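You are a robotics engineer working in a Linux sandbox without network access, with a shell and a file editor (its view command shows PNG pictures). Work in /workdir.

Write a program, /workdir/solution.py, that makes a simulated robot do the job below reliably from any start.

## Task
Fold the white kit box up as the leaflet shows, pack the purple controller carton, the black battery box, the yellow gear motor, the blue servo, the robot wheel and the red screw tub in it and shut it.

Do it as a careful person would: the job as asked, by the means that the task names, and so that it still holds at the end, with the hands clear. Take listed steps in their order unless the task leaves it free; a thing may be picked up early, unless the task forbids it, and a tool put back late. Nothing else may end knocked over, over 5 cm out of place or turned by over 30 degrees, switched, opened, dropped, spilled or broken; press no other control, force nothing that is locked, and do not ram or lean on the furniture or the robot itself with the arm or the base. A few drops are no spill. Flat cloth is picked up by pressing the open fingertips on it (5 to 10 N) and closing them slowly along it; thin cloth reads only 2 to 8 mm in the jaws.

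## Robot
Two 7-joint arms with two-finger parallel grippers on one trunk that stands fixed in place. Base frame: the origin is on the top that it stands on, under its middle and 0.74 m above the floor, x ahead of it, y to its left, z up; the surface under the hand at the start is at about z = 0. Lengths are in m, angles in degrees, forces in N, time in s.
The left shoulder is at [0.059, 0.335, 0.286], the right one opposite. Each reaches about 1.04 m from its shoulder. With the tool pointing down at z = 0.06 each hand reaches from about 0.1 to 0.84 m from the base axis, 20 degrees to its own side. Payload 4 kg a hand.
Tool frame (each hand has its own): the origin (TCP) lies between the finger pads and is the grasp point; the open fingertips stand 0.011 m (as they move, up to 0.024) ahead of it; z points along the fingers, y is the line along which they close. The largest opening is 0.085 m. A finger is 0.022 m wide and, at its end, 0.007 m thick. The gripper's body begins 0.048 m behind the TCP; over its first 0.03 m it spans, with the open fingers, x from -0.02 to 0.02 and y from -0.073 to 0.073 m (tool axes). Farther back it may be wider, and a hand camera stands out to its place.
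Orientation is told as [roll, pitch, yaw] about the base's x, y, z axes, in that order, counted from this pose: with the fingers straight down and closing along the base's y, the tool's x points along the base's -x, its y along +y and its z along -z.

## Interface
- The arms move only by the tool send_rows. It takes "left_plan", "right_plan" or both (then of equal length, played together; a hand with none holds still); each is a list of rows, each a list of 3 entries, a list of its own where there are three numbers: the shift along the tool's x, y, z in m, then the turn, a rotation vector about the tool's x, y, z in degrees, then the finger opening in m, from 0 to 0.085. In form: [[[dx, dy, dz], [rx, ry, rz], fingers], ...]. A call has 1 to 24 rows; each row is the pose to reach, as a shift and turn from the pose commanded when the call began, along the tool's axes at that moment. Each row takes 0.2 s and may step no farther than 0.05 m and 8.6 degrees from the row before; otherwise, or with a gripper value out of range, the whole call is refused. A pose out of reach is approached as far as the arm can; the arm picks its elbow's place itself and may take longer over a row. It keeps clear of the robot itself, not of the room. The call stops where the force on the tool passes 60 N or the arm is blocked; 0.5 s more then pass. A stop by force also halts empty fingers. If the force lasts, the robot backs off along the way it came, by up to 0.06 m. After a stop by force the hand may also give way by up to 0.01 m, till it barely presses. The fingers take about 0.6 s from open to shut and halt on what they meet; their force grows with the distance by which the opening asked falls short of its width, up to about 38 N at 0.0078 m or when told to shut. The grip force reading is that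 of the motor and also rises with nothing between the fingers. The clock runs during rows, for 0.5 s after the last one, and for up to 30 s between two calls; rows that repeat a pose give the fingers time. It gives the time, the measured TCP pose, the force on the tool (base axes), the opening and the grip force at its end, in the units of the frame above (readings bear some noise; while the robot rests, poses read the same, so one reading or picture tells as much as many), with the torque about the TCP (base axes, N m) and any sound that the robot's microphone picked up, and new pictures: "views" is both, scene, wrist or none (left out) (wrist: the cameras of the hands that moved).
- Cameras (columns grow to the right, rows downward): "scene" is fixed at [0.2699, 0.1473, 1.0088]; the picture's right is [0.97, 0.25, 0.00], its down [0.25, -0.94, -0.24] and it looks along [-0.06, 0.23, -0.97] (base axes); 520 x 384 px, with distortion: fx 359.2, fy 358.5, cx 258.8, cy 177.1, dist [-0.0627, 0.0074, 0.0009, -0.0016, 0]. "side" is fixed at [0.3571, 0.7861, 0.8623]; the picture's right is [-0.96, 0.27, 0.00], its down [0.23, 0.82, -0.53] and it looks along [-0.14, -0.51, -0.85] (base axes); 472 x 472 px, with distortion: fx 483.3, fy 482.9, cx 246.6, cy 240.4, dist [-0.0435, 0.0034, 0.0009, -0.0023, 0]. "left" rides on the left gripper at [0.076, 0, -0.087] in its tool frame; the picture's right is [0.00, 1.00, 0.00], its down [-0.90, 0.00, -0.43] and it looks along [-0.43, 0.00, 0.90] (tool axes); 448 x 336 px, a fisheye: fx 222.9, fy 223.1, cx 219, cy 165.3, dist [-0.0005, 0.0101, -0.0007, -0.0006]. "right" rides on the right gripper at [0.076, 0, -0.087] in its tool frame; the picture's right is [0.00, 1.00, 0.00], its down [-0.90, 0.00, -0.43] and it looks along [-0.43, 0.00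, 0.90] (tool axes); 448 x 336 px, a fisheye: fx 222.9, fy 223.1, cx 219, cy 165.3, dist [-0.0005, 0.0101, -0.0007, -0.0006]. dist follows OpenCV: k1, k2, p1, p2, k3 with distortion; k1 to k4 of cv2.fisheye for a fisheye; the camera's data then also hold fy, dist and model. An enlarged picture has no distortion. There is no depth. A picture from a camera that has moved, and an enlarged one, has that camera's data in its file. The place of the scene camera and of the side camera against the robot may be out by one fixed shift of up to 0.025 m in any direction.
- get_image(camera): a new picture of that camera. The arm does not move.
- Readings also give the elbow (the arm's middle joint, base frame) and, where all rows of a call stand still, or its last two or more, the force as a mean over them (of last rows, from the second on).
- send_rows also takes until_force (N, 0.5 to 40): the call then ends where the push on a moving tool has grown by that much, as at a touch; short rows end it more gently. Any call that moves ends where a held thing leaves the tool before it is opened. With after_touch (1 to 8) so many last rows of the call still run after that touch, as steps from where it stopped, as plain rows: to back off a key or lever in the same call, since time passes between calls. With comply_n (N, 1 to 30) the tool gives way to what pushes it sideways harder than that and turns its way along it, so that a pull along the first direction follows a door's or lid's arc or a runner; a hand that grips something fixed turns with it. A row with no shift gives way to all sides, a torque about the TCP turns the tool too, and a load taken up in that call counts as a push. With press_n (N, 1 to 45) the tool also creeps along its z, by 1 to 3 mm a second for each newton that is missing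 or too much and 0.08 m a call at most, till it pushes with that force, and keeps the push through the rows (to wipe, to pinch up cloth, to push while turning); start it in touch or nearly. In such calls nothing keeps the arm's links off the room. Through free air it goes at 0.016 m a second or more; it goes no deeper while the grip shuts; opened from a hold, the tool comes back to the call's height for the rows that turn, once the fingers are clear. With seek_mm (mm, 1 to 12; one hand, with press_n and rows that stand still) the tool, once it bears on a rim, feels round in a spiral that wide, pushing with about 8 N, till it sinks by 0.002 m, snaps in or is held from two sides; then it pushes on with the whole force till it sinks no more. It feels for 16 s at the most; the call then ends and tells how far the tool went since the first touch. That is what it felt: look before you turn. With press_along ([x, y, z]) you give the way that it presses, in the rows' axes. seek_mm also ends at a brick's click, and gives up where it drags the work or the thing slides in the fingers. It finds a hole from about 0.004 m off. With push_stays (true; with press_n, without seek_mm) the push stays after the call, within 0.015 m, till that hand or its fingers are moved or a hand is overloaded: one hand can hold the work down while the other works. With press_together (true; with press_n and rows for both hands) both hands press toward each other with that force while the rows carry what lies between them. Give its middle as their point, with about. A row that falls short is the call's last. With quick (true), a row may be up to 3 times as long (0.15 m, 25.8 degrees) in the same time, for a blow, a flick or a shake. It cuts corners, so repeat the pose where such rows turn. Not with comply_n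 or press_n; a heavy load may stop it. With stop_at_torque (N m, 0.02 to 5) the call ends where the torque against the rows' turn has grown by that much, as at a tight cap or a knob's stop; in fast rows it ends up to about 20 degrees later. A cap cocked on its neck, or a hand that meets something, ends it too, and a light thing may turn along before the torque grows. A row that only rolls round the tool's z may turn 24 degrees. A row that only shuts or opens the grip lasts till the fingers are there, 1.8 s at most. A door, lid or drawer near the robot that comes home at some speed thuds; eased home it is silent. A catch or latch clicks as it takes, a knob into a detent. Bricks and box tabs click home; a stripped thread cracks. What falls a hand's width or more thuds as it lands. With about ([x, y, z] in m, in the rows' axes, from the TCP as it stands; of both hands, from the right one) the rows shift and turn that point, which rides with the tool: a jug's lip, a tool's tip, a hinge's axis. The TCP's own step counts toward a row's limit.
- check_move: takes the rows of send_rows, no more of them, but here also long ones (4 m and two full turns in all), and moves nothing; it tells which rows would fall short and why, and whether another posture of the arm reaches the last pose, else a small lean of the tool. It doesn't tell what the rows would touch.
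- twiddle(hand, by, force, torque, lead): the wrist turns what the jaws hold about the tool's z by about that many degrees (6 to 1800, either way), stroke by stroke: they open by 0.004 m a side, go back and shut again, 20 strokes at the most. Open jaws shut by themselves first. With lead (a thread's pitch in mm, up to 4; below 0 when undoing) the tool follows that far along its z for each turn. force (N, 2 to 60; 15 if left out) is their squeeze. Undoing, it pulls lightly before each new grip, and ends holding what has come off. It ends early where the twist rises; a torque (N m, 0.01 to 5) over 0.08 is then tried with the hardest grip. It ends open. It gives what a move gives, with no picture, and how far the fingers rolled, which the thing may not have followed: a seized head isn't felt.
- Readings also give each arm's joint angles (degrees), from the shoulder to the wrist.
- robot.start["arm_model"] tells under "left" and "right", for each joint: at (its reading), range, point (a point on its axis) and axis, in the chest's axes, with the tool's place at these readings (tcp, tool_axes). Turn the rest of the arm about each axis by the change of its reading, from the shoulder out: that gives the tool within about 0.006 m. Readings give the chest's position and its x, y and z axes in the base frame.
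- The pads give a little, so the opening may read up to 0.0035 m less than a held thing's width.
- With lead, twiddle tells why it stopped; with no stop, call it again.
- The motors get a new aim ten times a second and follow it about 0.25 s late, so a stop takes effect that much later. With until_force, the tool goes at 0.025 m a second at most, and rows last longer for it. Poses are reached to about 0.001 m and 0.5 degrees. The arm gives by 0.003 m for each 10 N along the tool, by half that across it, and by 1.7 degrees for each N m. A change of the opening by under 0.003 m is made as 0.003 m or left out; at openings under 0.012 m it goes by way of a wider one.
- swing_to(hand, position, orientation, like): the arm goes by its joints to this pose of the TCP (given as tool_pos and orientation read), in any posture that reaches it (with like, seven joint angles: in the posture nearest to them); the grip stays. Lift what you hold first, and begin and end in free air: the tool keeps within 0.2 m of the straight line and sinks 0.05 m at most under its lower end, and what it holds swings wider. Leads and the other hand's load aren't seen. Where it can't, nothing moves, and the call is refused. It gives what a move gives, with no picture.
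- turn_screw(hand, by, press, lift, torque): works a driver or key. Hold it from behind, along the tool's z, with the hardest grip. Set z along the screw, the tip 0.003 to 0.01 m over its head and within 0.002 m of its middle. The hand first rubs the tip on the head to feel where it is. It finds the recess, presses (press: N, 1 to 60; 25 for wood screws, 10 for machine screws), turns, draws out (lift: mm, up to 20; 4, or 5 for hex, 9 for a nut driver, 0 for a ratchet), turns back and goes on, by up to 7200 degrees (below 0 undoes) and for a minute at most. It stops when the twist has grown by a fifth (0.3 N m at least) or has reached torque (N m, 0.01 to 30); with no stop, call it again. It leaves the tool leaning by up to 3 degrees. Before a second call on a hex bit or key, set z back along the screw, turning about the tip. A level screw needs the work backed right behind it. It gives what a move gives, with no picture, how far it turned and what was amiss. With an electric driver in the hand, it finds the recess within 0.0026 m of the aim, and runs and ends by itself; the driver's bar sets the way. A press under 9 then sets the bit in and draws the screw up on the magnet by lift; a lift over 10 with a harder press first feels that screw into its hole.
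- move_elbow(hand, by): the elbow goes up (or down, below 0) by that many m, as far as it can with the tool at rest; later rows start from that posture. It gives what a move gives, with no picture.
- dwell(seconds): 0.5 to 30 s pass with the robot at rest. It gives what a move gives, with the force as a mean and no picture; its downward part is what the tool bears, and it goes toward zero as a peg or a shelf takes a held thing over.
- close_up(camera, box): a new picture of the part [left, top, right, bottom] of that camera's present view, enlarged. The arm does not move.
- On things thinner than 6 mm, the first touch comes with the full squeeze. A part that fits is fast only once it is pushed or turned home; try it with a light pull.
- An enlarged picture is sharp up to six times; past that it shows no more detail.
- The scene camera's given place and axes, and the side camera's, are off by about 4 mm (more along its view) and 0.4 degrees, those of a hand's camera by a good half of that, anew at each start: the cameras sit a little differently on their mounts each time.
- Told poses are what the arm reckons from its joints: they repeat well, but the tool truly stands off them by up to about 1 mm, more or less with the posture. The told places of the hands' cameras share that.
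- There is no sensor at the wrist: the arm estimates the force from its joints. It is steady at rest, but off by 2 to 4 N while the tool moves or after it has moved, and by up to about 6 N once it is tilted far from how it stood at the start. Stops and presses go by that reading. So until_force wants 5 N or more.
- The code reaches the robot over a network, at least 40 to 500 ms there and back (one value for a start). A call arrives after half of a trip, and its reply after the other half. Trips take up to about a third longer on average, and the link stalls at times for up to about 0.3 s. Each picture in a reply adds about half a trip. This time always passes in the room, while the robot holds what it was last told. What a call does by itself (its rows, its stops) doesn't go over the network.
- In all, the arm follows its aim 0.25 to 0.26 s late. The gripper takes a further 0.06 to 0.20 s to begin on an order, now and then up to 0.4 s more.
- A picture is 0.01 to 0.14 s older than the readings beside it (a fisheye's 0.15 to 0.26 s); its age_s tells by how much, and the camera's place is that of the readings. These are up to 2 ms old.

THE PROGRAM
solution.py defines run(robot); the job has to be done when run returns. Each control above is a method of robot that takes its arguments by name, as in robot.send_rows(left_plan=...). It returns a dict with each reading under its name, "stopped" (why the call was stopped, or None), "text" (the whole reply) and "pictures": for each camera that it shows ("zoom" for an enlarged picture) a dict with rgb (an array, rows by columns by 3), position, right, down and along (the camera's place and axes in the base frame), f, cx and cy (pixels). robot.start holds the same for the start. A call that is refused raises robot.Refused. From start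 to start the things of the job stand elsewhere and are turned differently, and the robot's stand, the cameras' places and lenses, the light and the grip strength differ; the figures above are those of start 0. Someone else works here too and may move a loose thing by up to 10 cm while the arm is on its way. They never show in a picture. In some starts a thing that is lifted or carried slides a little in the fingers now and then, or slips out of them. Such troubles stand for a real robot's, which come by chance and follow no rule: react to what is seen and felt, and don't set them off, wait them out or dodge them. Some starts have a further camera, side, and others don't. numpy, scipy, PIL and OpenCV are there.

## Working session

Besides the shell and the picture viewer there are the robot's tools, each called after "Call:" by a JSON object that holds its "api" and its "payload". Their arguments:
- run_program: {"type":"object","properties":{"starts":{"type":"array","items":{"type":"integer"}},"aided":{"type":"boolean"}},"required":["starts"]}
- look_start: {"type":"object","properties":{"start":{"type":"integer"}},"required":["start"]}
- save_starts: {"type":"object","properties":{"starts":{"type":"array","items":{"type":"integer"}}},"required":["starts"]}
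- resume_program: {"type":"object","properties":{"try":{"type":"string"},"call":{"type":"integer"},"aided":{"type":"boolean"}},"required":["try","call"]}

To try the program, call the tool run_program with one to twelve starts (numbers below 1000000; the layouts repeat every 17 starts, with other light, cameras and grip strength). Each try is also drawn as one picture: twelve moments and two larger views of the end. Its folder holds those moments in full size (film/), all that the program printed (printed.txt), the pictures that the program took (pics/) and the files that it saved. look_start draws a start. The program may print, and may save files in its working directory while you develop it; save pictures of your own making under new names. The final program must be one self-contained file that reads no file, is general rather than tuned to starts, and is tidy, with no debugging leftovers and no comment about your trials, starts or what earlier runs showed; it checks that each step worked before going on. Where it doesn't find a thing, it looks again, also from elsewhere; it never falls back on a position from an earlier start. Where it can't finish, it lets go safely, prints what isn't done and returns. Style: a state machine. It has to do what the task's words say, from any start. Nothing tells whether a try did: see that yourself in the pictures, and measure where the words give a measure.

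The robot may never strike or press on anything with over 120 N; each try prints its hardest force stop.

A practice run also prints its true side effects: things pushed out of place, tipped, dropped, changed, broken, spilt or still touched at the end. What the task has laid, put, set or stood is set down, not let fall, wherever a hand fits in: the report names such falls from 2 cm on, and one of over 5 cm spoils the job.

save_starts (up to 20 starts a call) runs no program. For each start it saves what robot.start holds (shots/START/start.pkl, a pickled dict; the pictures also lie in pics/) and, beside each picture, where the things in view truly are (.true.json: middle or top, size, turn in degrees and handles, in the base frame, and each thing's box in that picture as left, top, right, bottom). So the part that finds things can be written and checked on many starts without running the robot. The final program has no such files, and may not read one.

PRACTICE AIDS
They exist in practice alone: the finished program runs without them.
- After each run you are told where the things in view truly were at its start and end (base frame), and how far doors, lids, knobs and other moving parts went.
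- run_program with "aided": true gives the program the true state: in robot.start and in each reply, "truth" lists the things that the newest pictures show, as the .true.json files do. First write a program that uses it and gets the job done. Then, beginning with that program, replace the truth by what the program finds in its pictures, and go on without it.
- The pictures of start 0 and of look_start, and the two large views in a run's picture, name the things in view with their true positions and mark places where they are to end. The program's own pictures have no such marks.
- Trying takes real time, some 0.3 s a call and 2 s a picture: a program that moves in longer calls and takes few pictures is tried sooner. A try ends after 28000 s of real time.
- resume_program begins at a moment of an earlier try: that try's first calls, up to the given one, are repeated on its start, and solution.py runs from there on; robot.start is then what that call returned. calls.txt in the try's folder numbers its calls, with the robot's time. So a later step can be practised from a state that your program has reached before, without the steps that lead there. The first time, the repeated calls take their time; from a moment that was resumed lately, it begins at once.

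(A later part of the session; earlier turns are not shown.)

View /workdir/v/a.png

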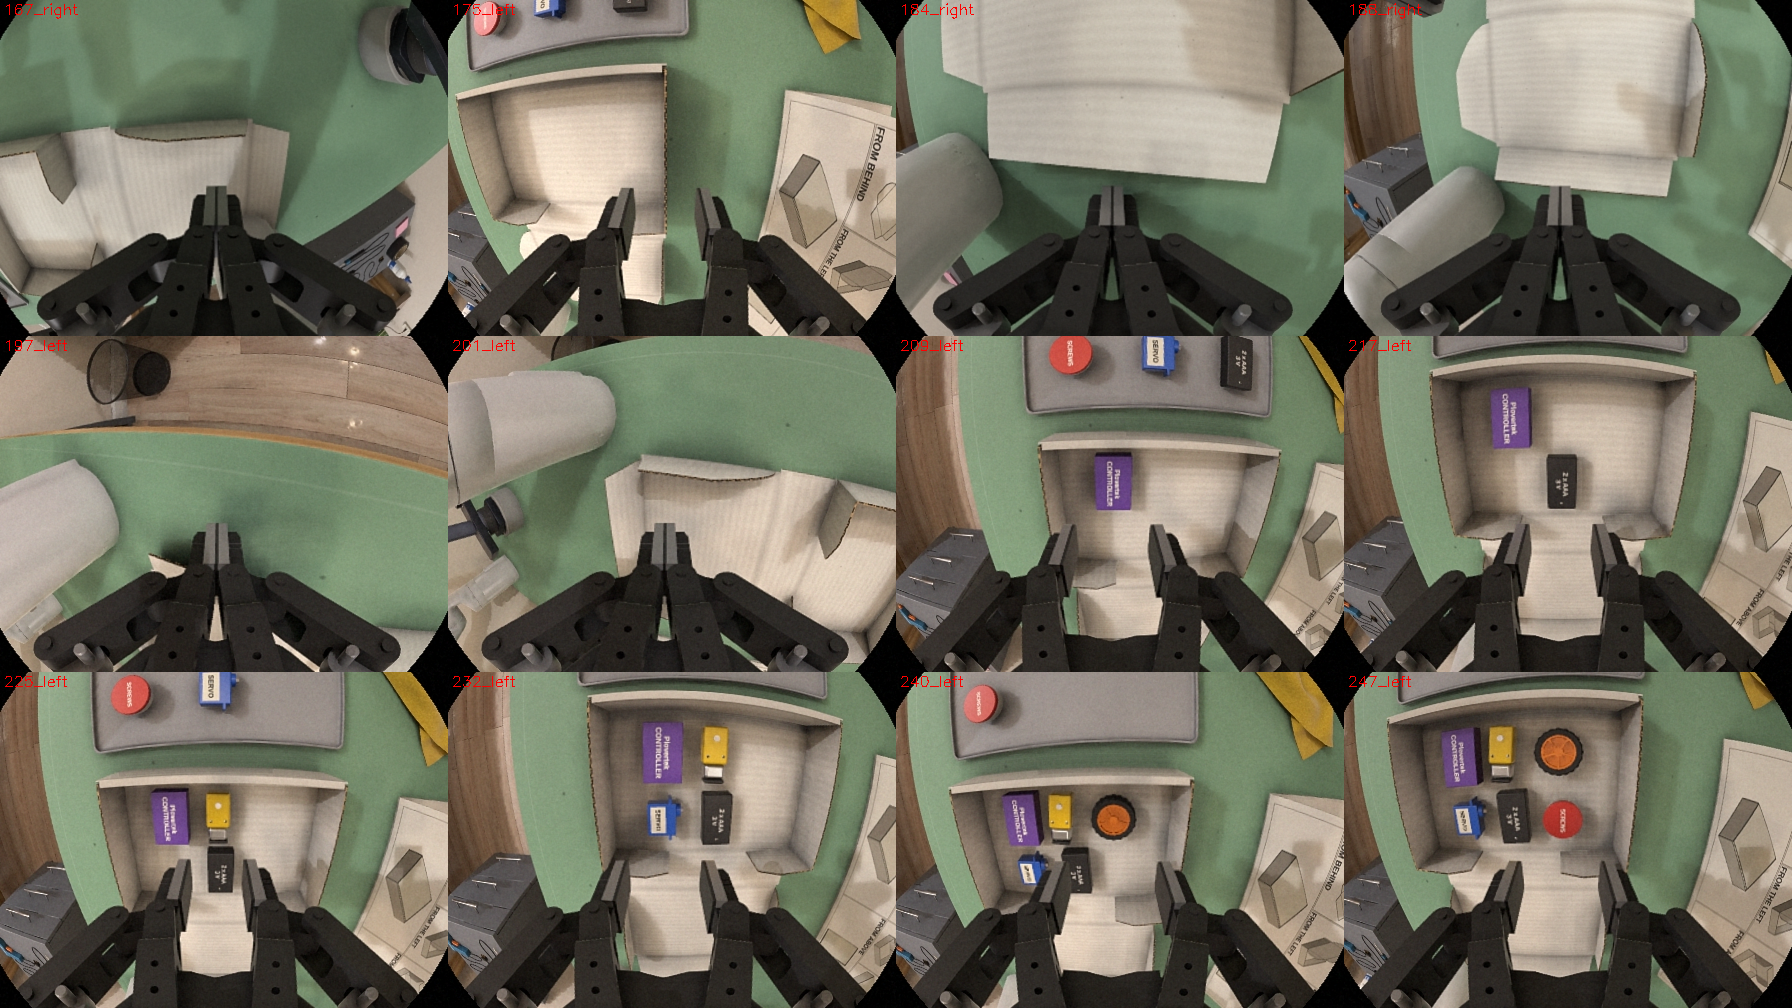

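```bash
cd /workdir && ls -la . src && wc -l src/*.py *.py
```

```text
.:
total 324
drwxr-xr-x  9 agent agent  4096 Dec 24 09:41 .
drwxr-xr-x 22 root  root   4096 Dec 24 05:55 ..
-rwxr-xr-x  1 agent agent   171 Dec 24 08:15 C.sh
-rwxr-xr-x  1 agent agent   163 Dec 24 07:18 L.sh
-rw-r--r--  1 agent agent  7058 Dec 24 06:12 base.py
-rw-r--r--  1 agent agent  7050 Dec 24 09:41 dev.py
-rw-r--r--  1 agent agent 16412 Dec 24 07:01 devmodel.py
-rw-r--r--  1 agent agent  1192 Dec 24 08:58 devroom.py
-rw-r--r--  1 agent agent   472 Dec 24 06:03 e1.py
-rw-r--r--  1 agent agent   861 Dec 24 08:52 e10.py
-rw-r--r--  1 agent agent   664 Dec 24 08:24 e11.py
-rw-r--r--  1 agent agent   922 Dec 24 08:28 e12.py
-rw-r--r--  1 agent agent   765 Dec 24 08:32 e13.py
-rw-r--r--  1 agent agent   805 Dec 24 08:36 e14.py
-rw-r--r--  1 agent agent   230 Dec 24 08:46 e15.py
-rw-r--r--  1 agent agent  1022 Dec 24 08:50 e16.py
-rw-r--r--  1 agent agent   262 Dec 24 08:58 e17.py
-rw-r--r--  1 agent agent   344 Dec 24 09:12 e18.py
-rw-r--r--  1 agent agent   450 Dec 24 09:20 e19.py
-rw-r--r--  1 agent agent  1040 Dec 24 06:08 e2.py
-rw-r--r--  1 agent agent  1387 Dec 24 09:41 e20.py
-rw-r--r--  1 agent agent   272 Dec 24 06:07 e2b.py
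-rw-r--r--  1 agent agent  1074 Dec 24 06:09 e3.py
-rw-r--r--  1 agent agent  1450 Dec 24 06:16 e4.py
-rw-r--r--  1 agent agent   730 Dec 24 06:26 e5.py
-rw-r--r--  1 agent agent   675 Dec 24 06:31 e6.py
-rw-r--r--  1 agent agent   383 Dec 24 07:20 e7.py
-rw-r--r--  1 agent agent   786 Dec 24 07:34 e8.py
-rw-r--r--  1 agent agent   128 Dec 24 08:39 e9.py
-rw-r--r--  1 agent agent   938 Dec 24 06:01 geo0.py
-rw-r--r--  1 agent agent   139 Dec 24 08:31 ld.py
-rw-r--r--  1 agent agent  1901 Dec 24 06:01 lib.py
-rwxr-xr-x  1 agent agent   155 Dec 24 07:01 mk.sh
-rw-r--r--  1 agent agent   839 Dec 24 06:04 mos.py
-rw-r--r--  1 agent agent  1616 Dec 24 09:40 o1.txt
-rw-r--r--  1 agent agent  1754 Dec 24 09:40 o2.txt
drwxr-xr-x  2 agent agent  4096 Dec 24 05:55 pics
drwxr-xr-x 46 agent agent  4096 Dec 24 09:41 runs
-rw-r--r--  1 agent agent   753 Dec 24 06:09 sheet.py
drwxr-xr-x 19 agent agent  4096 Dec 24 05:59 shots
-rw-r--r--  1 agent agent 86290 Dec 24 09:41 solution.py
drwxr-xr-x  2 agent agent  4096 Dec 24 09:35 src
drwxr-xr-x  2 agent agent  4096 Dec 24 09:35 src_bak1
drwxr-xr-x  3 agent agent  4096 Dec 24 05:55 start0
-rw-r--r--  1 agent agent   536 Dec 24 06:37 t1.py
-rw-r--r--  1 agent agent   810 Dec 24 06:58 t2.py
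-rw-r--r--  1 agent agent   571 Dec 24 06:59 t3.py
-rw-r--r--  1 agent agent  1388 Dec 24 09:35 t4.py
-rw-r--r--  1 agent agent  1093 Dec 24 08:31 t5.py
-rw-r--r--  1 agent agent  2059 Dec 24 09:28 t6.py
-rw-r--r--  1 agent agent   653 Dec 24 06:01 top.py
drwxr-xr-x  2 agent agent  4096 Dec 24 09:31 v

src:
total 72
drwxr-xr-x 2 agent agent  4096 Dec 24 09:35 .
drwxr-xr-x 9 agent agent  4096 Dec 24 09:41 ..
-rw-r--r-- 1 agent agent  7117 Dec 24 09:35 10_geometry.py
-rw-r--r-- 1 agent agent 19774 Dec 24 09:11 20_planner.py
-rw-r--r-- 1 agent agent 13926 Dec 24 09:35 30_strokes.py
-rw-r--r-- 1 agent agent  3397 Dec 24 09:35 33_steps.py
-rw-r--r-- 1 agent agent  7956 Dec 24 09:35 35_placing.py
-rw-r--r-- 1 agent agent  8079 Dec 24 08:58 40_motion.py
   195 src/10_geometry.py
   376 src/20_planner.py
   237 src/30_strokes.py
    59 src/33_steps.py
   148 src/35_placing.py
   160 src/40_motion.py
   132 base.py
   101 dev.py
     2 devmodel.py
    20 devroom.py
     9 e1.py
    14 e10.py
    10 e11.py
    14 e12.py
     8 e13.py
     8 e14.py
     4 e15.py
    18 e16.py
     5 e17.py
     6 e18.py
     6 e19.py
    17 e2.py
    17 e20.py
     6 e2b.py
    18 e3.py
    24 e4.py
    13 e5.py
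     9 e6.py
    12 e7.py
    16 e8.py
     3 e9.py
    15 geo0.py
     3 ld.py
    37 lib.py
    16 mos.py
    15 sheet.py
  1315 solution.py
     9 t1.py
    14 t2.py
    13 t3.py
    20 t4.py
    14 t5.py
    26 t6.py
    14 top.py
  3178 total
```

```bash
cd /workdir && cat src/10_geometry.py src/20_planner.py
```

```text
import collections
import copy
import itertools
import re

import cv2
import numpy as np
from scipy import ndimage, optimize, sparse, spatial
from scipy.spatial.transform import Rotation

# ---------------------------------------------------------------- geometry

X, Y, Z = np.eye(3)
TOOL_DOWN = np.diag([-1.0, 1.0, -1.0])
HANDS = ("left", "right")
OTHER = {"left": "right", "right": "left"}


class Trouble(Exception):
    """A step did not work out."""


def vec(*values):
    return np.array(values, float)


def unit(v):
    return v / np.maximum(np.linalg.norm(v, axis=-1, keepdims=True), 1e-12)


def dot(a, b):
    return np.sum(a * b, -1)


def turn(axis, degrees):
    return Rotation.from_rotvec(unit(np.asarray(axis, float)) * np.radians(degrees)).as_matrix()


def wrap(degrees, period=360.0):
    return (degrees + period / 2) % period - period / 2


def polar(radius, degrees):
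    return radius * np.cos(np.radians(degrees)), radius * np.sin(np.radians(degrees))


class Frame:
    """A rigid placement: origin and axes (columns) in the parent's frame."""

    def __init__(self, origin=(0, 0, 0), axes=np.eye(3)):
        self.origin, self.axes = np.array(origin, float), np.array(axes, float)

    @classmethod
    def on_table(cls, x, y, yaw):
        return cls((x, y, 0), turn(Z, yaw))

    @property
    def yaw(self):
        return np.degrees(np.arctan2(self.axes[1, 0], self.axes[0, 0]))

    def __call__(self, points):
        return np.asarray(points, float) @ self.axes.T + self.origin

    def local(self, points):
        return (np.asarray(points, float) - self.origin) @ self.axes

    def __matmul__(self, other):
        return Frame(self(other.origin), self.axes @ other.axes)

    def moved(self, dx, dy, dyaw=0.0):
        return self @ Frame.on_table(dx, dy, dyaw)


class Block:
    """An obstacle: a box between two corners of a frame."""

    def __init__(self, frame, low, high):
        low, high = np.minimum(low, high), np.maximum(low, high)
        self.frame, self.half = Frame(frame((low + high) / 2), frame.axes), (high - low) / 2

    def distance(self, points):
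        d = np.abs(self.frame.local(points)) - self.half
        out = np.maximum(d, 0)
        return np.sqrt(np.einsum("...i,...i", out, out)) + np.minimum(d.max(-1), 0)


class Post:
    """An obstacle: an upright cylinder."""

    def __init__(self, x, y, radius, foot, top):
        self.x, self.y, self.radius, self.foot, self.top = x, y, radius, foot, top

    def distance(self, points):
        a = np.hypot(points[..., 0] - self.x, points[..., 1] - self.y) - self.radius
        b = np.maximum(points[..., 2] - self.top, self.foot - points[..., 2])
        return np.hypot(np.maximum(a, 0), np.maximum(b, 0)) + np.minimum(np.maximum(a, b), 0)


def clearance(obstacles, points, radii=0.0):
    """The least distance of spheres (last but one axis) from the obstacles."""
    least = np.full(points.shape[:-2], 1.0)
    for obstacle in obstacles:
        least = np.minimum(least, (obstacle.distance(points) - radii).min(-1, initial=1.0))
    return least


# ---------------------------------------------------------------- the blank
# Box frame: origin under the middle of the floor, x to the box's right, y towards the lid.

CARD = 0.0016
HALF_X, HALF_Y, HEIGHT = 0.101, 0.0745, 0.054


class Panel:
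    """A piece of the blank: its parent, a point of its crease, the way it lies from there, its outline (mm)."""

    def __init__(self, parent, crease, outward, outline):
        self.parent = parent
        self.outline = np.c_[np.array(outline, float) / 1000, np.full(len(outline), CARD / 2)]
        self.outward = vec(*outward, 0)
        self.crease = vec(crease[0] / 1000, crease[1] / 1000, CARD / 2)
        self.length = ((self.outline - self.crease) @ self.outward).max()
        self.hinge = Frame(self.crease * (1, 1, 0), np.c_[self.outward, np.cross(Z, self.outward), Z])

    def bend(self, degrees):
        axes = turn(np.cross(self.outward, Z), degrees)
        return Frame(self.crease - axes @ self.crease, axes)


def mirrored(half):
    return half + [(-x, y) for x, y in reversed(half)]


def blank_panels():
    panels = {
        "floor": Panel(None, (0, 0), (1, 0), mirrored([(101, -74.8), (101, 74.3)])),
        "front wall": Panel("floor", (0, -74.8), (0, -1), mirrored([(102, -74.8), (102, -127.8)])),
        "wall top": Panel("front wall", (0, -127.8), (0, -1), mirrored([(99, -127.8), (99, -132.6)])),
        "inner wall": Panel("wall top", (0, -132.6), (0, -1), mirrored(
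            [(99, -132.6), (96, -184.7), (74, -184.7), (72, -186.7), (41, -186.7), (39, -184.7)])),
        "back wall": Panel("floor", (0, 74.3), (0, 1), mirrored([(101.7, 74.3), (101.7, 127.7)])),
        "lid": Panel("back wall", (0, 127.7), (0, 1), mirrored([(97.3, 127.7), (97.3, 269.7)])),
        "tuck flap": Panel("lid", (0, 269.7), (0, 1), mirrored([(93.3, 269.7), (81.6, 315)])),
    }
    side = [(101, -72.5), (154.2, -72.5), (154.2, 72.5), (101, 72.5)]
    ear = [(103.4, 72.2), (152.6, 72.2), (152.6, 112.8), (142.8, 132.4), (103.4, 132.4)]
    wing = [(97.3, 134.3), (107.3, 136.8), (116.8, 143.2), (125, 153), (134.2, 167.3), (143.2, 184.8),
            (143.2, 248), (97.3, 266.3)]
    for name, s in (("left", -1), ("right", 1)):
        panels[name + " side"] = Panel("floor", (s * 101, 0), (s, 0), [(s * x, y) for x, y in side])
        for end, e in (("front", -1), ("back", 1)):
            panels[f"{name} {end} ear"] = Panel(name + " side", (s * 128, e * 72.2), (0, e),
                                                [(s * x, e * y) for x, y in ear])
        panels[name + " wing"] = Panel("lid", (s * 97.3, 216.5), (s, 0), [(s * x, y) for x, y in wing])
    return panels


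PANELS = blank_panels()
FLOOR_CORNERS = PANELS["floor"].outline


def panel_frames(box, folds):
    """Where each panel is, for the box's frame and its creases' angles."""
    frames = {None: box}
    for name, panel in PANELS.items():
        frames[name] = frames[panel.parent] @ panel.bend(folds.get(name, 0.0))
    return frames


def standing_blocks(box, folds, but=(), lowest=0.01):
    """The panels that are off the table, as obstacles."""
    frames = panel_frames(box, folds)
    return [Block(frames[name], panel.outline.min(0) - CARD / 2, panel.outline.max(0) + CARD / 2)
            for name, panel in PANELS.items()
            if name not in but and frames[name](panel.outline)[:, 2].max() > lowest]


def dense_outline(outline, step):
    ends = np.roll(outline, -1, 0)
    counts = np.ceil(np.linalg.norm(ends - outline, axis=1) / step).astype(int)
    return np.concatenate([np.linspace(a, b, n, endpoint=False) for a, b, n in zip(outline, ends, counts)])


RIMS = {name: dense_outline(panel.outline, 0.02) for name, panel in PANELS.items()}


def carried_by(name, creases):
    return name is not None and (name in creases or carried_by(PANELS[name].parent, creases))


def rim_points(box, folds, moved_by=("floor",)):
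    frames = panel_frames(box, folds)
    return np.concatenate([frames[name](rim) for name, rim in RIMS.items() if carried_by(name, moved_by)])


# ---------------------------------------------------------------- arms and their planning

UPPER_ARM, FOREARM, WRIST_TO_TCP = 0.4208, 0.3143, 0.3095
ARM_FOOT = {"left": (0.06, 0.33), "right": (0.06, -0.33)}
SHOULDER_Z = 0.286
JOINT_LIMITS = np.radians([175, 126, 175, 145, 175, 117, 175])
JOINT_GIVE, TOOL_GIVE = vec(1.1, 1.2, 0.75, 0.9, 0, 0, 0) / 1000, 0.00027
FINGER_HALF_WIDTH, FINGER_THICKNESS, WIDEST = 0.011, 0.007, 0.085
FAST, EASY, SLOW, CREEP = 0.04, 0.012, 0.005, 0.003
POLE = [Post(0, 0, 0.047, 0, 0.085), Post(-0.008, 0, 0.02, 0, 1.2),
        Block(Frame(), vec(-0.115, -0.035, 0.07), vec(0.055, 0.03, 0.115))]
ARM_BASE = {hand: [Post(x, y, 0.049, 0, 0.2), Post(x, y, 0.068, 0.2, 0.335)] for hand, (x, y) in ARM_FOOT.items()}
STAND = POLE + ARM_BASE["left"] + ARM_BASE["right"]

# The hand and wrist as spheres in the tool's frame: x, y, z, radius.
HAND_BODY = np.array([
    (0, 0, -0.088, 0.036), (0, 0, -0.12, 0.041), (0, 0, -0.155, 0.042), (0, 0, -0.195, 0.042),
    (0, 0, -0.235, 0.043), (0, 0, -0.272, 0.046), (0, 0, -WRIST_TO_TCP, 0.056), (0.082, 0, -0.095, 0.024),
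    (0.062, -0.028, -0.15, 0.023), (0.062, 0.028, -0.15, 0.023), (-0.046, 0, -0.108, 0.024)])
TIPS = 4
UPPER_STEPS, FORE_STEPS = np.linspace(0.25, 1, 6), np.linspace(0.18, 0.84, 5)
LIMB_RADII = np.r_[np.full(5, 0.052), 0.066, np.full(5, 0.048)]
HAND_RADII = np.r_[np.repeat([0.009, 0.011, 0.014, 0.019, 0.017], 2), HAND_BODY[:, 3]]
ARM_RADII = np.r_[HAND_RADII, LIMB_RADII]


def tip_ahead(width):
    """How far the fingertips stand ahead of the TCP at this opening."""
    sine = (width / 2 - 0.0057) / 0.0575
    return 0.011 + 0.0575 * (np.sqrt(1 - sine * sine) - 0.7654)


def hand_spheres(position, axes, width):
    """Centres of the hand's spheres; the first TIPS of them are the fingertips."""
    width = np.asarray(width, float)
    half, tip, opening = width / 2, tip_ahead(width), width / WIDEST
    finger = [(half + 0.002, tip - 0.009), (half + 0.004, tip - 0.024), (half + 0.013, tip - 0.042),
              (half * 0.6 + 0.024, tip - 0.062), (0.049 + 0.007 * opening, -0.064 - 0.02 * opening)]
    local = np.stack([np.stack([0 * y, s * y, z], -1) for y, z in finger for s in (-1, 1)], -2)
    body = np.broadcast_to(HAND_BODY[:, :3], width.shape + (len(HAND_BODY), 3))
    return np.concatenate([local, body], -2) @ np.swapaxes(axes, -1, -2) + position[..., None, :]


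def limb_spheres(shoulder, elbow, wrist):
    upper = shoulder + UPPER_STEPS[:, None] * (elbow - shoulder)[..., None, :]
    fore = elbow[..., None, :] + FORE_STEPS[:, None] * (wrist - elbow)[..., None, :]
    return np.concatenate([upper, fore], -2)


def gap_between(spheres, others, other_radii):
    """The least distance of each arm posture (spheres) from a cloud of other spheres."""
    a, b = spheres.reshape(-1, 3).astype(np.float32), others.reshape(-1, 3).astype(np.float32)
    squares = (a * a).sum(1)[:, None] + (b * b).sum(1) - 2 * a @ b.T
    reach = np.resize(other_radii, len(b)).astype(np.float32)
    nearest = (np.sqrt(np.maximum(squares, 0)) - reach).min(1)
    return (nearest.reshape(spheres.shape[:-1]) - ARM_RADII).min(-1)


def signed_angle(a, b, axis):
    return np.arctan2(dot(np.cross(a, b), axis), dot(a, b))


class Arm:
    """Kinematics of one arm."""

    def __init__(self, hand, start):
        model, chest = start["arm_model"][hand], np.array(start["chest position"])
        self.hand, self.shoulder = hand, vec(*ARM_FOOT[hand], SHOULDER_Z)
        self.zero, self.points = np.radians(model["at"]), np.array(model["point"]) + chest
        self.pivots, self.tcp = unit(np.array(model["axis"])), np.array(model["tcp"]) + chest
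        self.tool = Rotation.from_matrix(np.array(model["tool_axes"]).T).as_matrix()
        twist = -np.sign(self.pivots[0, 2])
        self.signs = vec(twist, 1, twist, 1, twist, 1, twist)

    def forward(self, joints):
        """TCP, tool axes and each joint's point and axis for rows of joint angles."""
        count = len(joints)
        axes, shift, points, pivots = np.tile(np.eye(3), (count, 1, 1)), np.zeros((count, 3)), [], []
        for point, pivot, angles in zip(self.points, self.pivots, (joints - self.zero).T):
            points.append(axes @ point + shift)
            pivots.append(axes @ pivot)
            axes = axes @ Rotation.from_rotvec(angles[:, None] * pivot).as_matrix()
            shift = points[-1] - axes @ point
        return axes @ self.tcp + shift, axes @ self.tool, np.stack(points, 1), np.stack(pivots, 1)

    def give(self, joints):
        """How far the tool yields for each newton (3 by 3) in this posture."""
        tcp, _, points, pivots = (a[0] for a in self.forward(joints[None]))
        levers = np.cross(pivots, tcp - points).T
        return (levers * JOINT_GIVE) @ levers.T + TOOL_GIVE * np.eye(3)

    def spheres(self, joints, width):
        position, axes, points, _ = self.forward(joints)
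        return np.concatenate([hand_spheres(position, axes, np.full(len(joints), width)),
                               limb_spheres(self.shoulder, points[:, 3], points[:, 5])], -2)

    def inverse(self, position, axes, swivel):
        """Near joint angles, the limbs' spheres and the room left in the joints (as a length)."""
        wrist = position - axes[..., 2] * WRIST_TO_TCP
        span = np.linalg.norm(wrist - self.shoulder, axis=-1, keepdims=True)
        line, reach = unit(wrist - self.shoulder), np.clip(span, 0.15, UPPER_ARM + FOREARM - 1e-3)
        side = unit(np.cross(Z, line))
        out = np.cos(swivel)[..., None] * np.cross(line, side) + np.sin(swivel)[..., None] * side
        along = (UPPER_ARM ** 2 - FOREARM ** 2 + reach ** 2) / (2 * reach)
        elbow = self.shoulder + along * line + np.sqrt(np.maximum(UPPER_ARM ** 2 - along ** 2, 0)) * out
        upper, fore, tool = unit(elbow - self.shoulder), unit(wrist - elbow), axes[..., 2]
        pivot4 = unit(np.cross(upper, fore))
        pivot2, pivot6 = unit(np.cross(Z, upper)), unit(np.cross(fore, tool))
        pivot2 = pivot2 * np.where(dot(pivot2, pivot4) < -0.3, -1, 1)[..., None]
        pivot6 = pivot6 * np.where(dot(pivot6, pivot4) < -0.3, -1, 1)[..., None]
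        joints = self.signs * np.stack([
            np.arctan2(pivot2[..., 0], pivot2[..., 1]), signed_angle(Z, upper, pivot2),
            signed_angle(pivot2, pivot4, upper), signed_angle(upper, fore, pivot4),
            signed_angle(pivot4, pivot6, fore), signed_angle(fore, tool, pivot6),
            signed_angle(pivot6, -axes[..., 1], tool)], -1)
        room = ((JOINT_LIMITS - np.abs(joints)) * (0.1, 0.1, 0.1, 0.2, 0.1, 0.15, 0.09)).min(-1)
        room = np.minimum(room, UPPER_ARM + FOREARM - 0.008 - span[..., 0])
        room = np.minimum(room, 0.1 * np.abs(joints[..., 5]))
        return joints, limb_spheres(self.shoulder, elbow, wrist), room

    def refine(self, joints, position, axes):
        """The joint angles next to these that reach the pose exactly."""
        for _ in range(8):
            tcp, tool, points, pivots = (a[0] for a in self.forward(joints[None]))
            error = np.r_[position - tcp, 0.3 * Rotation.from_matrix(axes @ tool.T).as_rotvec()]
            jacobian = np.r_[np.cross(pivots, tcp - points).T, 0.3 * pivots.T]
            joints = joints + jacobian.T @ np.linalg.solve(jacobian @ jacobian.T + 2e-4 * np.eye(6), error)
        return joints


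class Stroke:
    """A way for the fingertips: rows of x, y, z, opening, pace (m a row) and, where it bears down, the force;
    the tool's axes for all rows or for each."""

    def __init__(self, rows, axes, price=0.0, **note):
        self.rows = np.array([(*row, 0.0)[:6] for row in rows], float)
        self.axes, self.price, self.note = np.broadcast_to(axes, (len(rows), 3, 3)), price, note

    def placed(self, frame):
        return Stroke(np.c_[frame(self.rows[:, :3]), self.rows[:, 3:]], frame.axes @ self.axes, self.price, **self.note)

    @property
    def positions(self):
        return self.rows[:, :3] - tip_ahead(self.rows[:, 3:4]) * self.axes[:, :, 2]

    def poses(self, first=0, last=None):
        return [Pose(p, axes, *row[3:]) for p, axes, row in zip(self.positions, self.axes, self.rows)][first:last]

    def key_rows(self, apart=0.03):
        """The rows that stand for the whole way."""
        marks, keys = self.rows[:, :4], {0, len(self.rows) - 1}
        while True:
            distance = np.linalg.norm(marks[:, None] - marks[sorted(keys)], axis=-1).min(1)
            if distance.max() < apart:
                return sorted(keys)
            keys.add(int(distance.argmax()))


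Pose = collections.namedtuple("Pose", "position axes width pace load", defaults=[FAST, 0.0])


class Options:
    """Strokes of one kind in the frame of the work, stacked for trying them all at once."""

    def __init__(self, strokes):
        keys = strokes[0].key_rows()
        self.strokes = strokes
        self.positions = np.array([stroke.positions[keys] for stroke in strokes])
        self.axes = np.array([stroke.axes[keys] for stroke in strokes])
        self.prices = np.array([stroke.price for stroke in strokes])
        self.spheres = hand_spheres(self.positions, self.axes, [stroke.rows[keys, 3] for stroke in strokes])
        self.room = (self.spheres[..., TIPS + 2:, 2] - HAND_RADII[TIPS + 2:]).min((1, 2)) + 0.012

    def avoiding(self, obstacles, first_sphere=0, allowance=0.016):
        """Take obstacles into account that keep their place in the frame of the work."""
        gap = clearance(obstacles, self.spheres[..., first_sphere:, :], HAND_RADII[first_sphere:])
        self.room = np.minimum(self.room, gap.min(1) + allowance)
        return self

    def thinned(self, count):
        """A few of the options that differ most from each other."""
        good = np.flatnonzero(self.room > LEAST_ROOM)
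        marks = self.spheres[good, -1][:, [0, 16, 17]].reshape(len(good), 9)
        chosen, distance = [], 1.0 - self.prices[good]
        while len(chosen) < min(count, len(good)):
            chosen.append(np.argmax(distance - 4 * self.prices[good]))
            distance = np.minimum(distance, np.linalg.norm(marks - marks[chosen[-1]], axis=1))
        few, index = copy.copy(self), good[chosen]
        few.strokes = [self.strokes[i] for i in index]
        for name in ("positions", "axes", "prices", "spheres", "room"):
            setattr(few, name, getattr(self, name)[index])
        return few

    def carried(self, frames):
        """The options in the base frame, with their last pose taken along through frames and lifted off there."""
        moving = copy.copy(self)
        parts = [(frames[0], slice(None))] + [(frame, slice(-1, None)) for frame in frames[1:]] + [(frames[-1], slice(1))]
        moving.positions = np.concatenate([frame(self.positions[:, part]) for frame, part in parts], 1)
        moving.axes = np.concatenate([frame.axes @ self.axes[:, part] for frame, part in parts], 1)
        moving.spheres = np.concatenate([frame(self.spheres[:, part]) for frame, part in parts], 1)
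        return moving


class Choice:
    """A stroke (in the frame of the work) as one arm can follow it."""

    def __init__(self, hand, stroke, joints, spheres, room, price):
        self.hand, self.stroke, self.joints, self.spheres = hand, stroke, joints, spheres
        self.room, self.price = room, price


ENOUGH_ROOM, LEAST_ROOM = 0.03, 0.008
SWIVELS = np.radians([0, -18, 18, -38, 38])


def merit(room, price):
    return np.minimum(room, ENOUGH_ROOM) - price


class Planner:
    """Chooses hands, leans and elbows that keep clear of the room and of each other."""

    def __init__(self, start):
        self.arms = {hand: Arm(hand, start) for hand in HANDS}
        self.things = {}
        self.random = np.random.default_rng(0)

    def without(self, *names):
        """The same planner, blind to things that are to be touched."""
        other = copy.copy(self)
        other.things = {name: thing for name, thing in self.things.items() if name not in names}
        return other

    @property
    def room(self):
        return list(self.things.values())

    def survey(self, hand, options, frame, joints_now=None):
        """All that one arm can do of the options: index, joints, spheres, room and price, the best first."""
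        index = np.flatnonzero(options.room > LEAST_ROOM)
        hands = frame(options.spheres[index])
        room = np.minimum(options.room[index], clearance(self.room + STAND, hands, HAND_RADII).min(1, initial=1))
        keep = room > LEAST_ROOM
        count = len(SWIVELS)
        index, hands, room = (np.repeat(a[keep], count, 0) for a in (index, hands, room))
        swivel = np.tile(SWIVELS, len(index) // count)
        joints, limbs, slack = self.arms[hand].inverse(
            frame(options.positions[index]), frame.axes @ options.axes[index], swivel[:, None])
        jumps = np.abs(np.diff(joints, axis=1)).max((1, 2), initial=0)
        room = np.minimum(room, np.minimum(slack.min(1, initial=1), 0.1 * (1.0 - jumps)))
        keep = room > LEAST_ROOM
        index, hands, room, swivel, joints, limbs = (a[keep] for a in (index, hands, room, swivel, joints, limbs))
        room = np.minimum(room, clearance(self.room + POLE + ARM_BASE[OTHER[hand]], limbs, LIMB_RADII).min(1, initial=1))
        price = options.prices[index] + 0.004 * np.abs(swivel)
        if joints_now is not None:
            price = price + 0.002 * np.abs(joints[:, 0] - joints_now[hand]).max(-1, initial=0)
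        order = np.argsort(-merit(room, price))
        order = order[room[order] > LEAST_ROOM]
        return index[order], joints[order], np.concatenate([hands, limbs], -2)[order], room[order], price[order]

    @staticmethod
    def pick(hand, options, survey, i):
        index, joints, spheres, room, price = survey
        return Choice(hand, options.strokes[index[i]], joints[i], spheres[i], room[i], price[i])

    def alone(self, options, frame, joints_now=None, hands=HANDS):
        """The best way for a single hand, or None."""
        surveys = {hand: self.survey(hand, options, frame, joints_now) for hand in hands}
        found = [self.pick(hand, options, s, 0) for hand, s in surveys.items() if len(s[0])]
        return max(found, key=lambda c: merit(c.room, c.price), default=None)

    def together(self, work, hold, frame, joints_now=None, tries=10):
        """The best working and holding hand for a step: (merit, worker, holder), or None."""
        best = None
        for hand in HANDS:
            workers = self.survey(hand, work, frame, joints_now)
            if not len(workers[0]):
                continue
            holders = self.survey(OTHER[hand], hold, frame, joints_now)
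            if not len(holders[0]):
                continue
            holders = tuple(a[self.spread(holders[2][:, -1], 25 * tries, 0.02)] for a in holders)
            for i in self.spread(workers[2][:, -1], tries, 0.07):
                if best and merit(workers[3][i], workers[4][i]) < best[0]:
                    break
                room = np.minimum(np.minimum(holders[3], workers[3][i]),
                                  gap_between(holders[2][:, -1], workers[2][i], ARM_RADII) - 0.008)
                price = holders[4] + workers[4][i]
                merits = np.where(room > LEAST_ROOM, merit(room, price), -1)
                j = np.argmax(merits)
                if merits[j] > (best[0] if best else -1):
                    best = (merits[j], self.pick(hand, work, workers, i), self.pick(OTHER[hand], hold, holders, j))
        return best

    @staticmethod
    def spread(spheres, most, apart):
        """The first postures of a list that differ clearly in fingertip, wrist, camera or elbow."""
        marks = spheres[:, [0, 16, 17, len(HAND_RADII) + 5]] * np.array([1, 1, 0.6, 0.5])[:, None]
        free, chosen = np.ones(len(marks), bool), []
        while free.any() and len(chosen) < most:
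            chosen.append(np.argmax(free))
            free &= np.linalg.norm(marks - marks[chosen[-1]], axis=-1).max(-1) > apart
        return np.array(chosen)

    def gaps(self, hand, joints, width, obstacles, other):
        spheres = self.arms[hand].spheres(joints, width)
        gap = np.minimum(clearance(self.room + POLE + ARM_BASE[OTHER[hand]] + obstacles, spheres, ARM_RADII),
                         gap_between(spheres, other, ARM_RADII) - 0.008)
        gap = np.minimum(gap, clearance(ARM_BASE[hand], spheres[:, :len(HAND_RADII)], HAND_RADII))
        return np.minimum(gap, (spheres[..., 2] - ARM_RADII).min(-1) - 0.02), spheres[:, 0]

    def rests(self, hand, joints_now, obstacles, keep_off=None):
        """Raised postures that are out of the way, the handiest first."""
        now = joints_now[hand]
        joints = np.radians([(j1, j2, 0, j4, 0, min(180 - j2 - j4, 100), 0) for j1 in range(-160, 161, 16)
                             for j2, j4 in ((-15, 100), (5, 85), (20, 70))]) + now * np.eye(7)[6]
        other = self.arms[OTHER[hand]].spheres(joints_now[OTHER[hand]][None], WIDEST)
        other = other if keep_off is None else np.r_[other, keep_off]
        gap = self.gaps(hand, joints, WIDEST, obstacles, other)[0]
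        order = np.argsort(np.abs(joints - now).max(1) - 6 * np.minimum(gap, 0.14))
        return [joints[i] for i in order if gap[i] > 0.04][::2]

    def route(self, hand, start, goal, width, obstacles, other, effort):
        """Postures to swing through from start to goal, or None."""
        arm = self.arms[hand]

        def clear(a, b):
            steps = np.linspace(0, 1, int(np.abs(b - a).max() / 0.05) + 3)[:, None]
            gap, tips = self.gaps(hand, a + steps * (b - a), width, obstacles, other)
            stray = np.linalg.norm(tips - tips[0] - steps * (tips[-1] - tips[0]), axis=1).max()
            sink = min(tips[0, 2], tips[-1, 2]) - tips[:, 2].min()
            return gap.min() > min(0.022, gap[0] - 0.003, gap[-1] - 0.003) and stray < 0.17 and sink < 0.035

        if clear(start, goal):
            return [goal]
        if self.gaps(hand, goal[None], width, [], other)[0] < 0:
            return None
        for count in (60, 200, 400)[:effort]:
            blend = self.random.uniform(-0.1, 1.1, (count, 1)) + self.random.normal(0, 0.25, (count, 7))
            nodes = start + blend * (goal - start) + self.random.normal(0, 0.3 + count / 1500, (count, 7))
            nodes[:, [1, 3]] -= 0.15
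            nodes = nodes[(np.abs(nodes) < JOINT_LIMITS - 0.12).all(1) & (nodes[:, 3] > 0.3)]
            nodes = nodes[(self.gaps(hand, nodes, width, obstacles, other)[0] > 0.04)
                          & (arm.forward(nodes)[0][:, 2] < 0.62)]
            nodes = np.r_[[start, goal], nodes]
            lengths = np.abs(nodes[:, None] - nodes).max(-1) + 0.3
            known = set()
            for _ in range(6 * count):
                chain = shortest_chain(lengths)
                if chain is None:
                    break
                for a, b in zip(chain, chain[1:]):
                    if (a, b) not in known and not clear(nodes[a], nodes[b]):
                        lengths[a, b] = lengths[b, a] = np.inf
                        break
                    known.add((a, b))
                else:
                    return list(nodes[chain[1:]])
        return None


def shortest_chain(lengths):
    """The shortest way from node 0 to node 1, or None."""
    reach, before = lengths[0].copy(), np.zeros(len(lengths), int)
    for _ in range(4):
        through = reach[:, None] + lengths
        better = through.min(0) < reach
        before, reach = np.where(better, through.argmin(0), before), np.minimum(reach, through.min(0))
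    if np.isinf(reach[1]):
        return None
    chain = [1]
    while chain[-1]:
        chain.append(before[chain[-1]])
    return chain[::-1]
```

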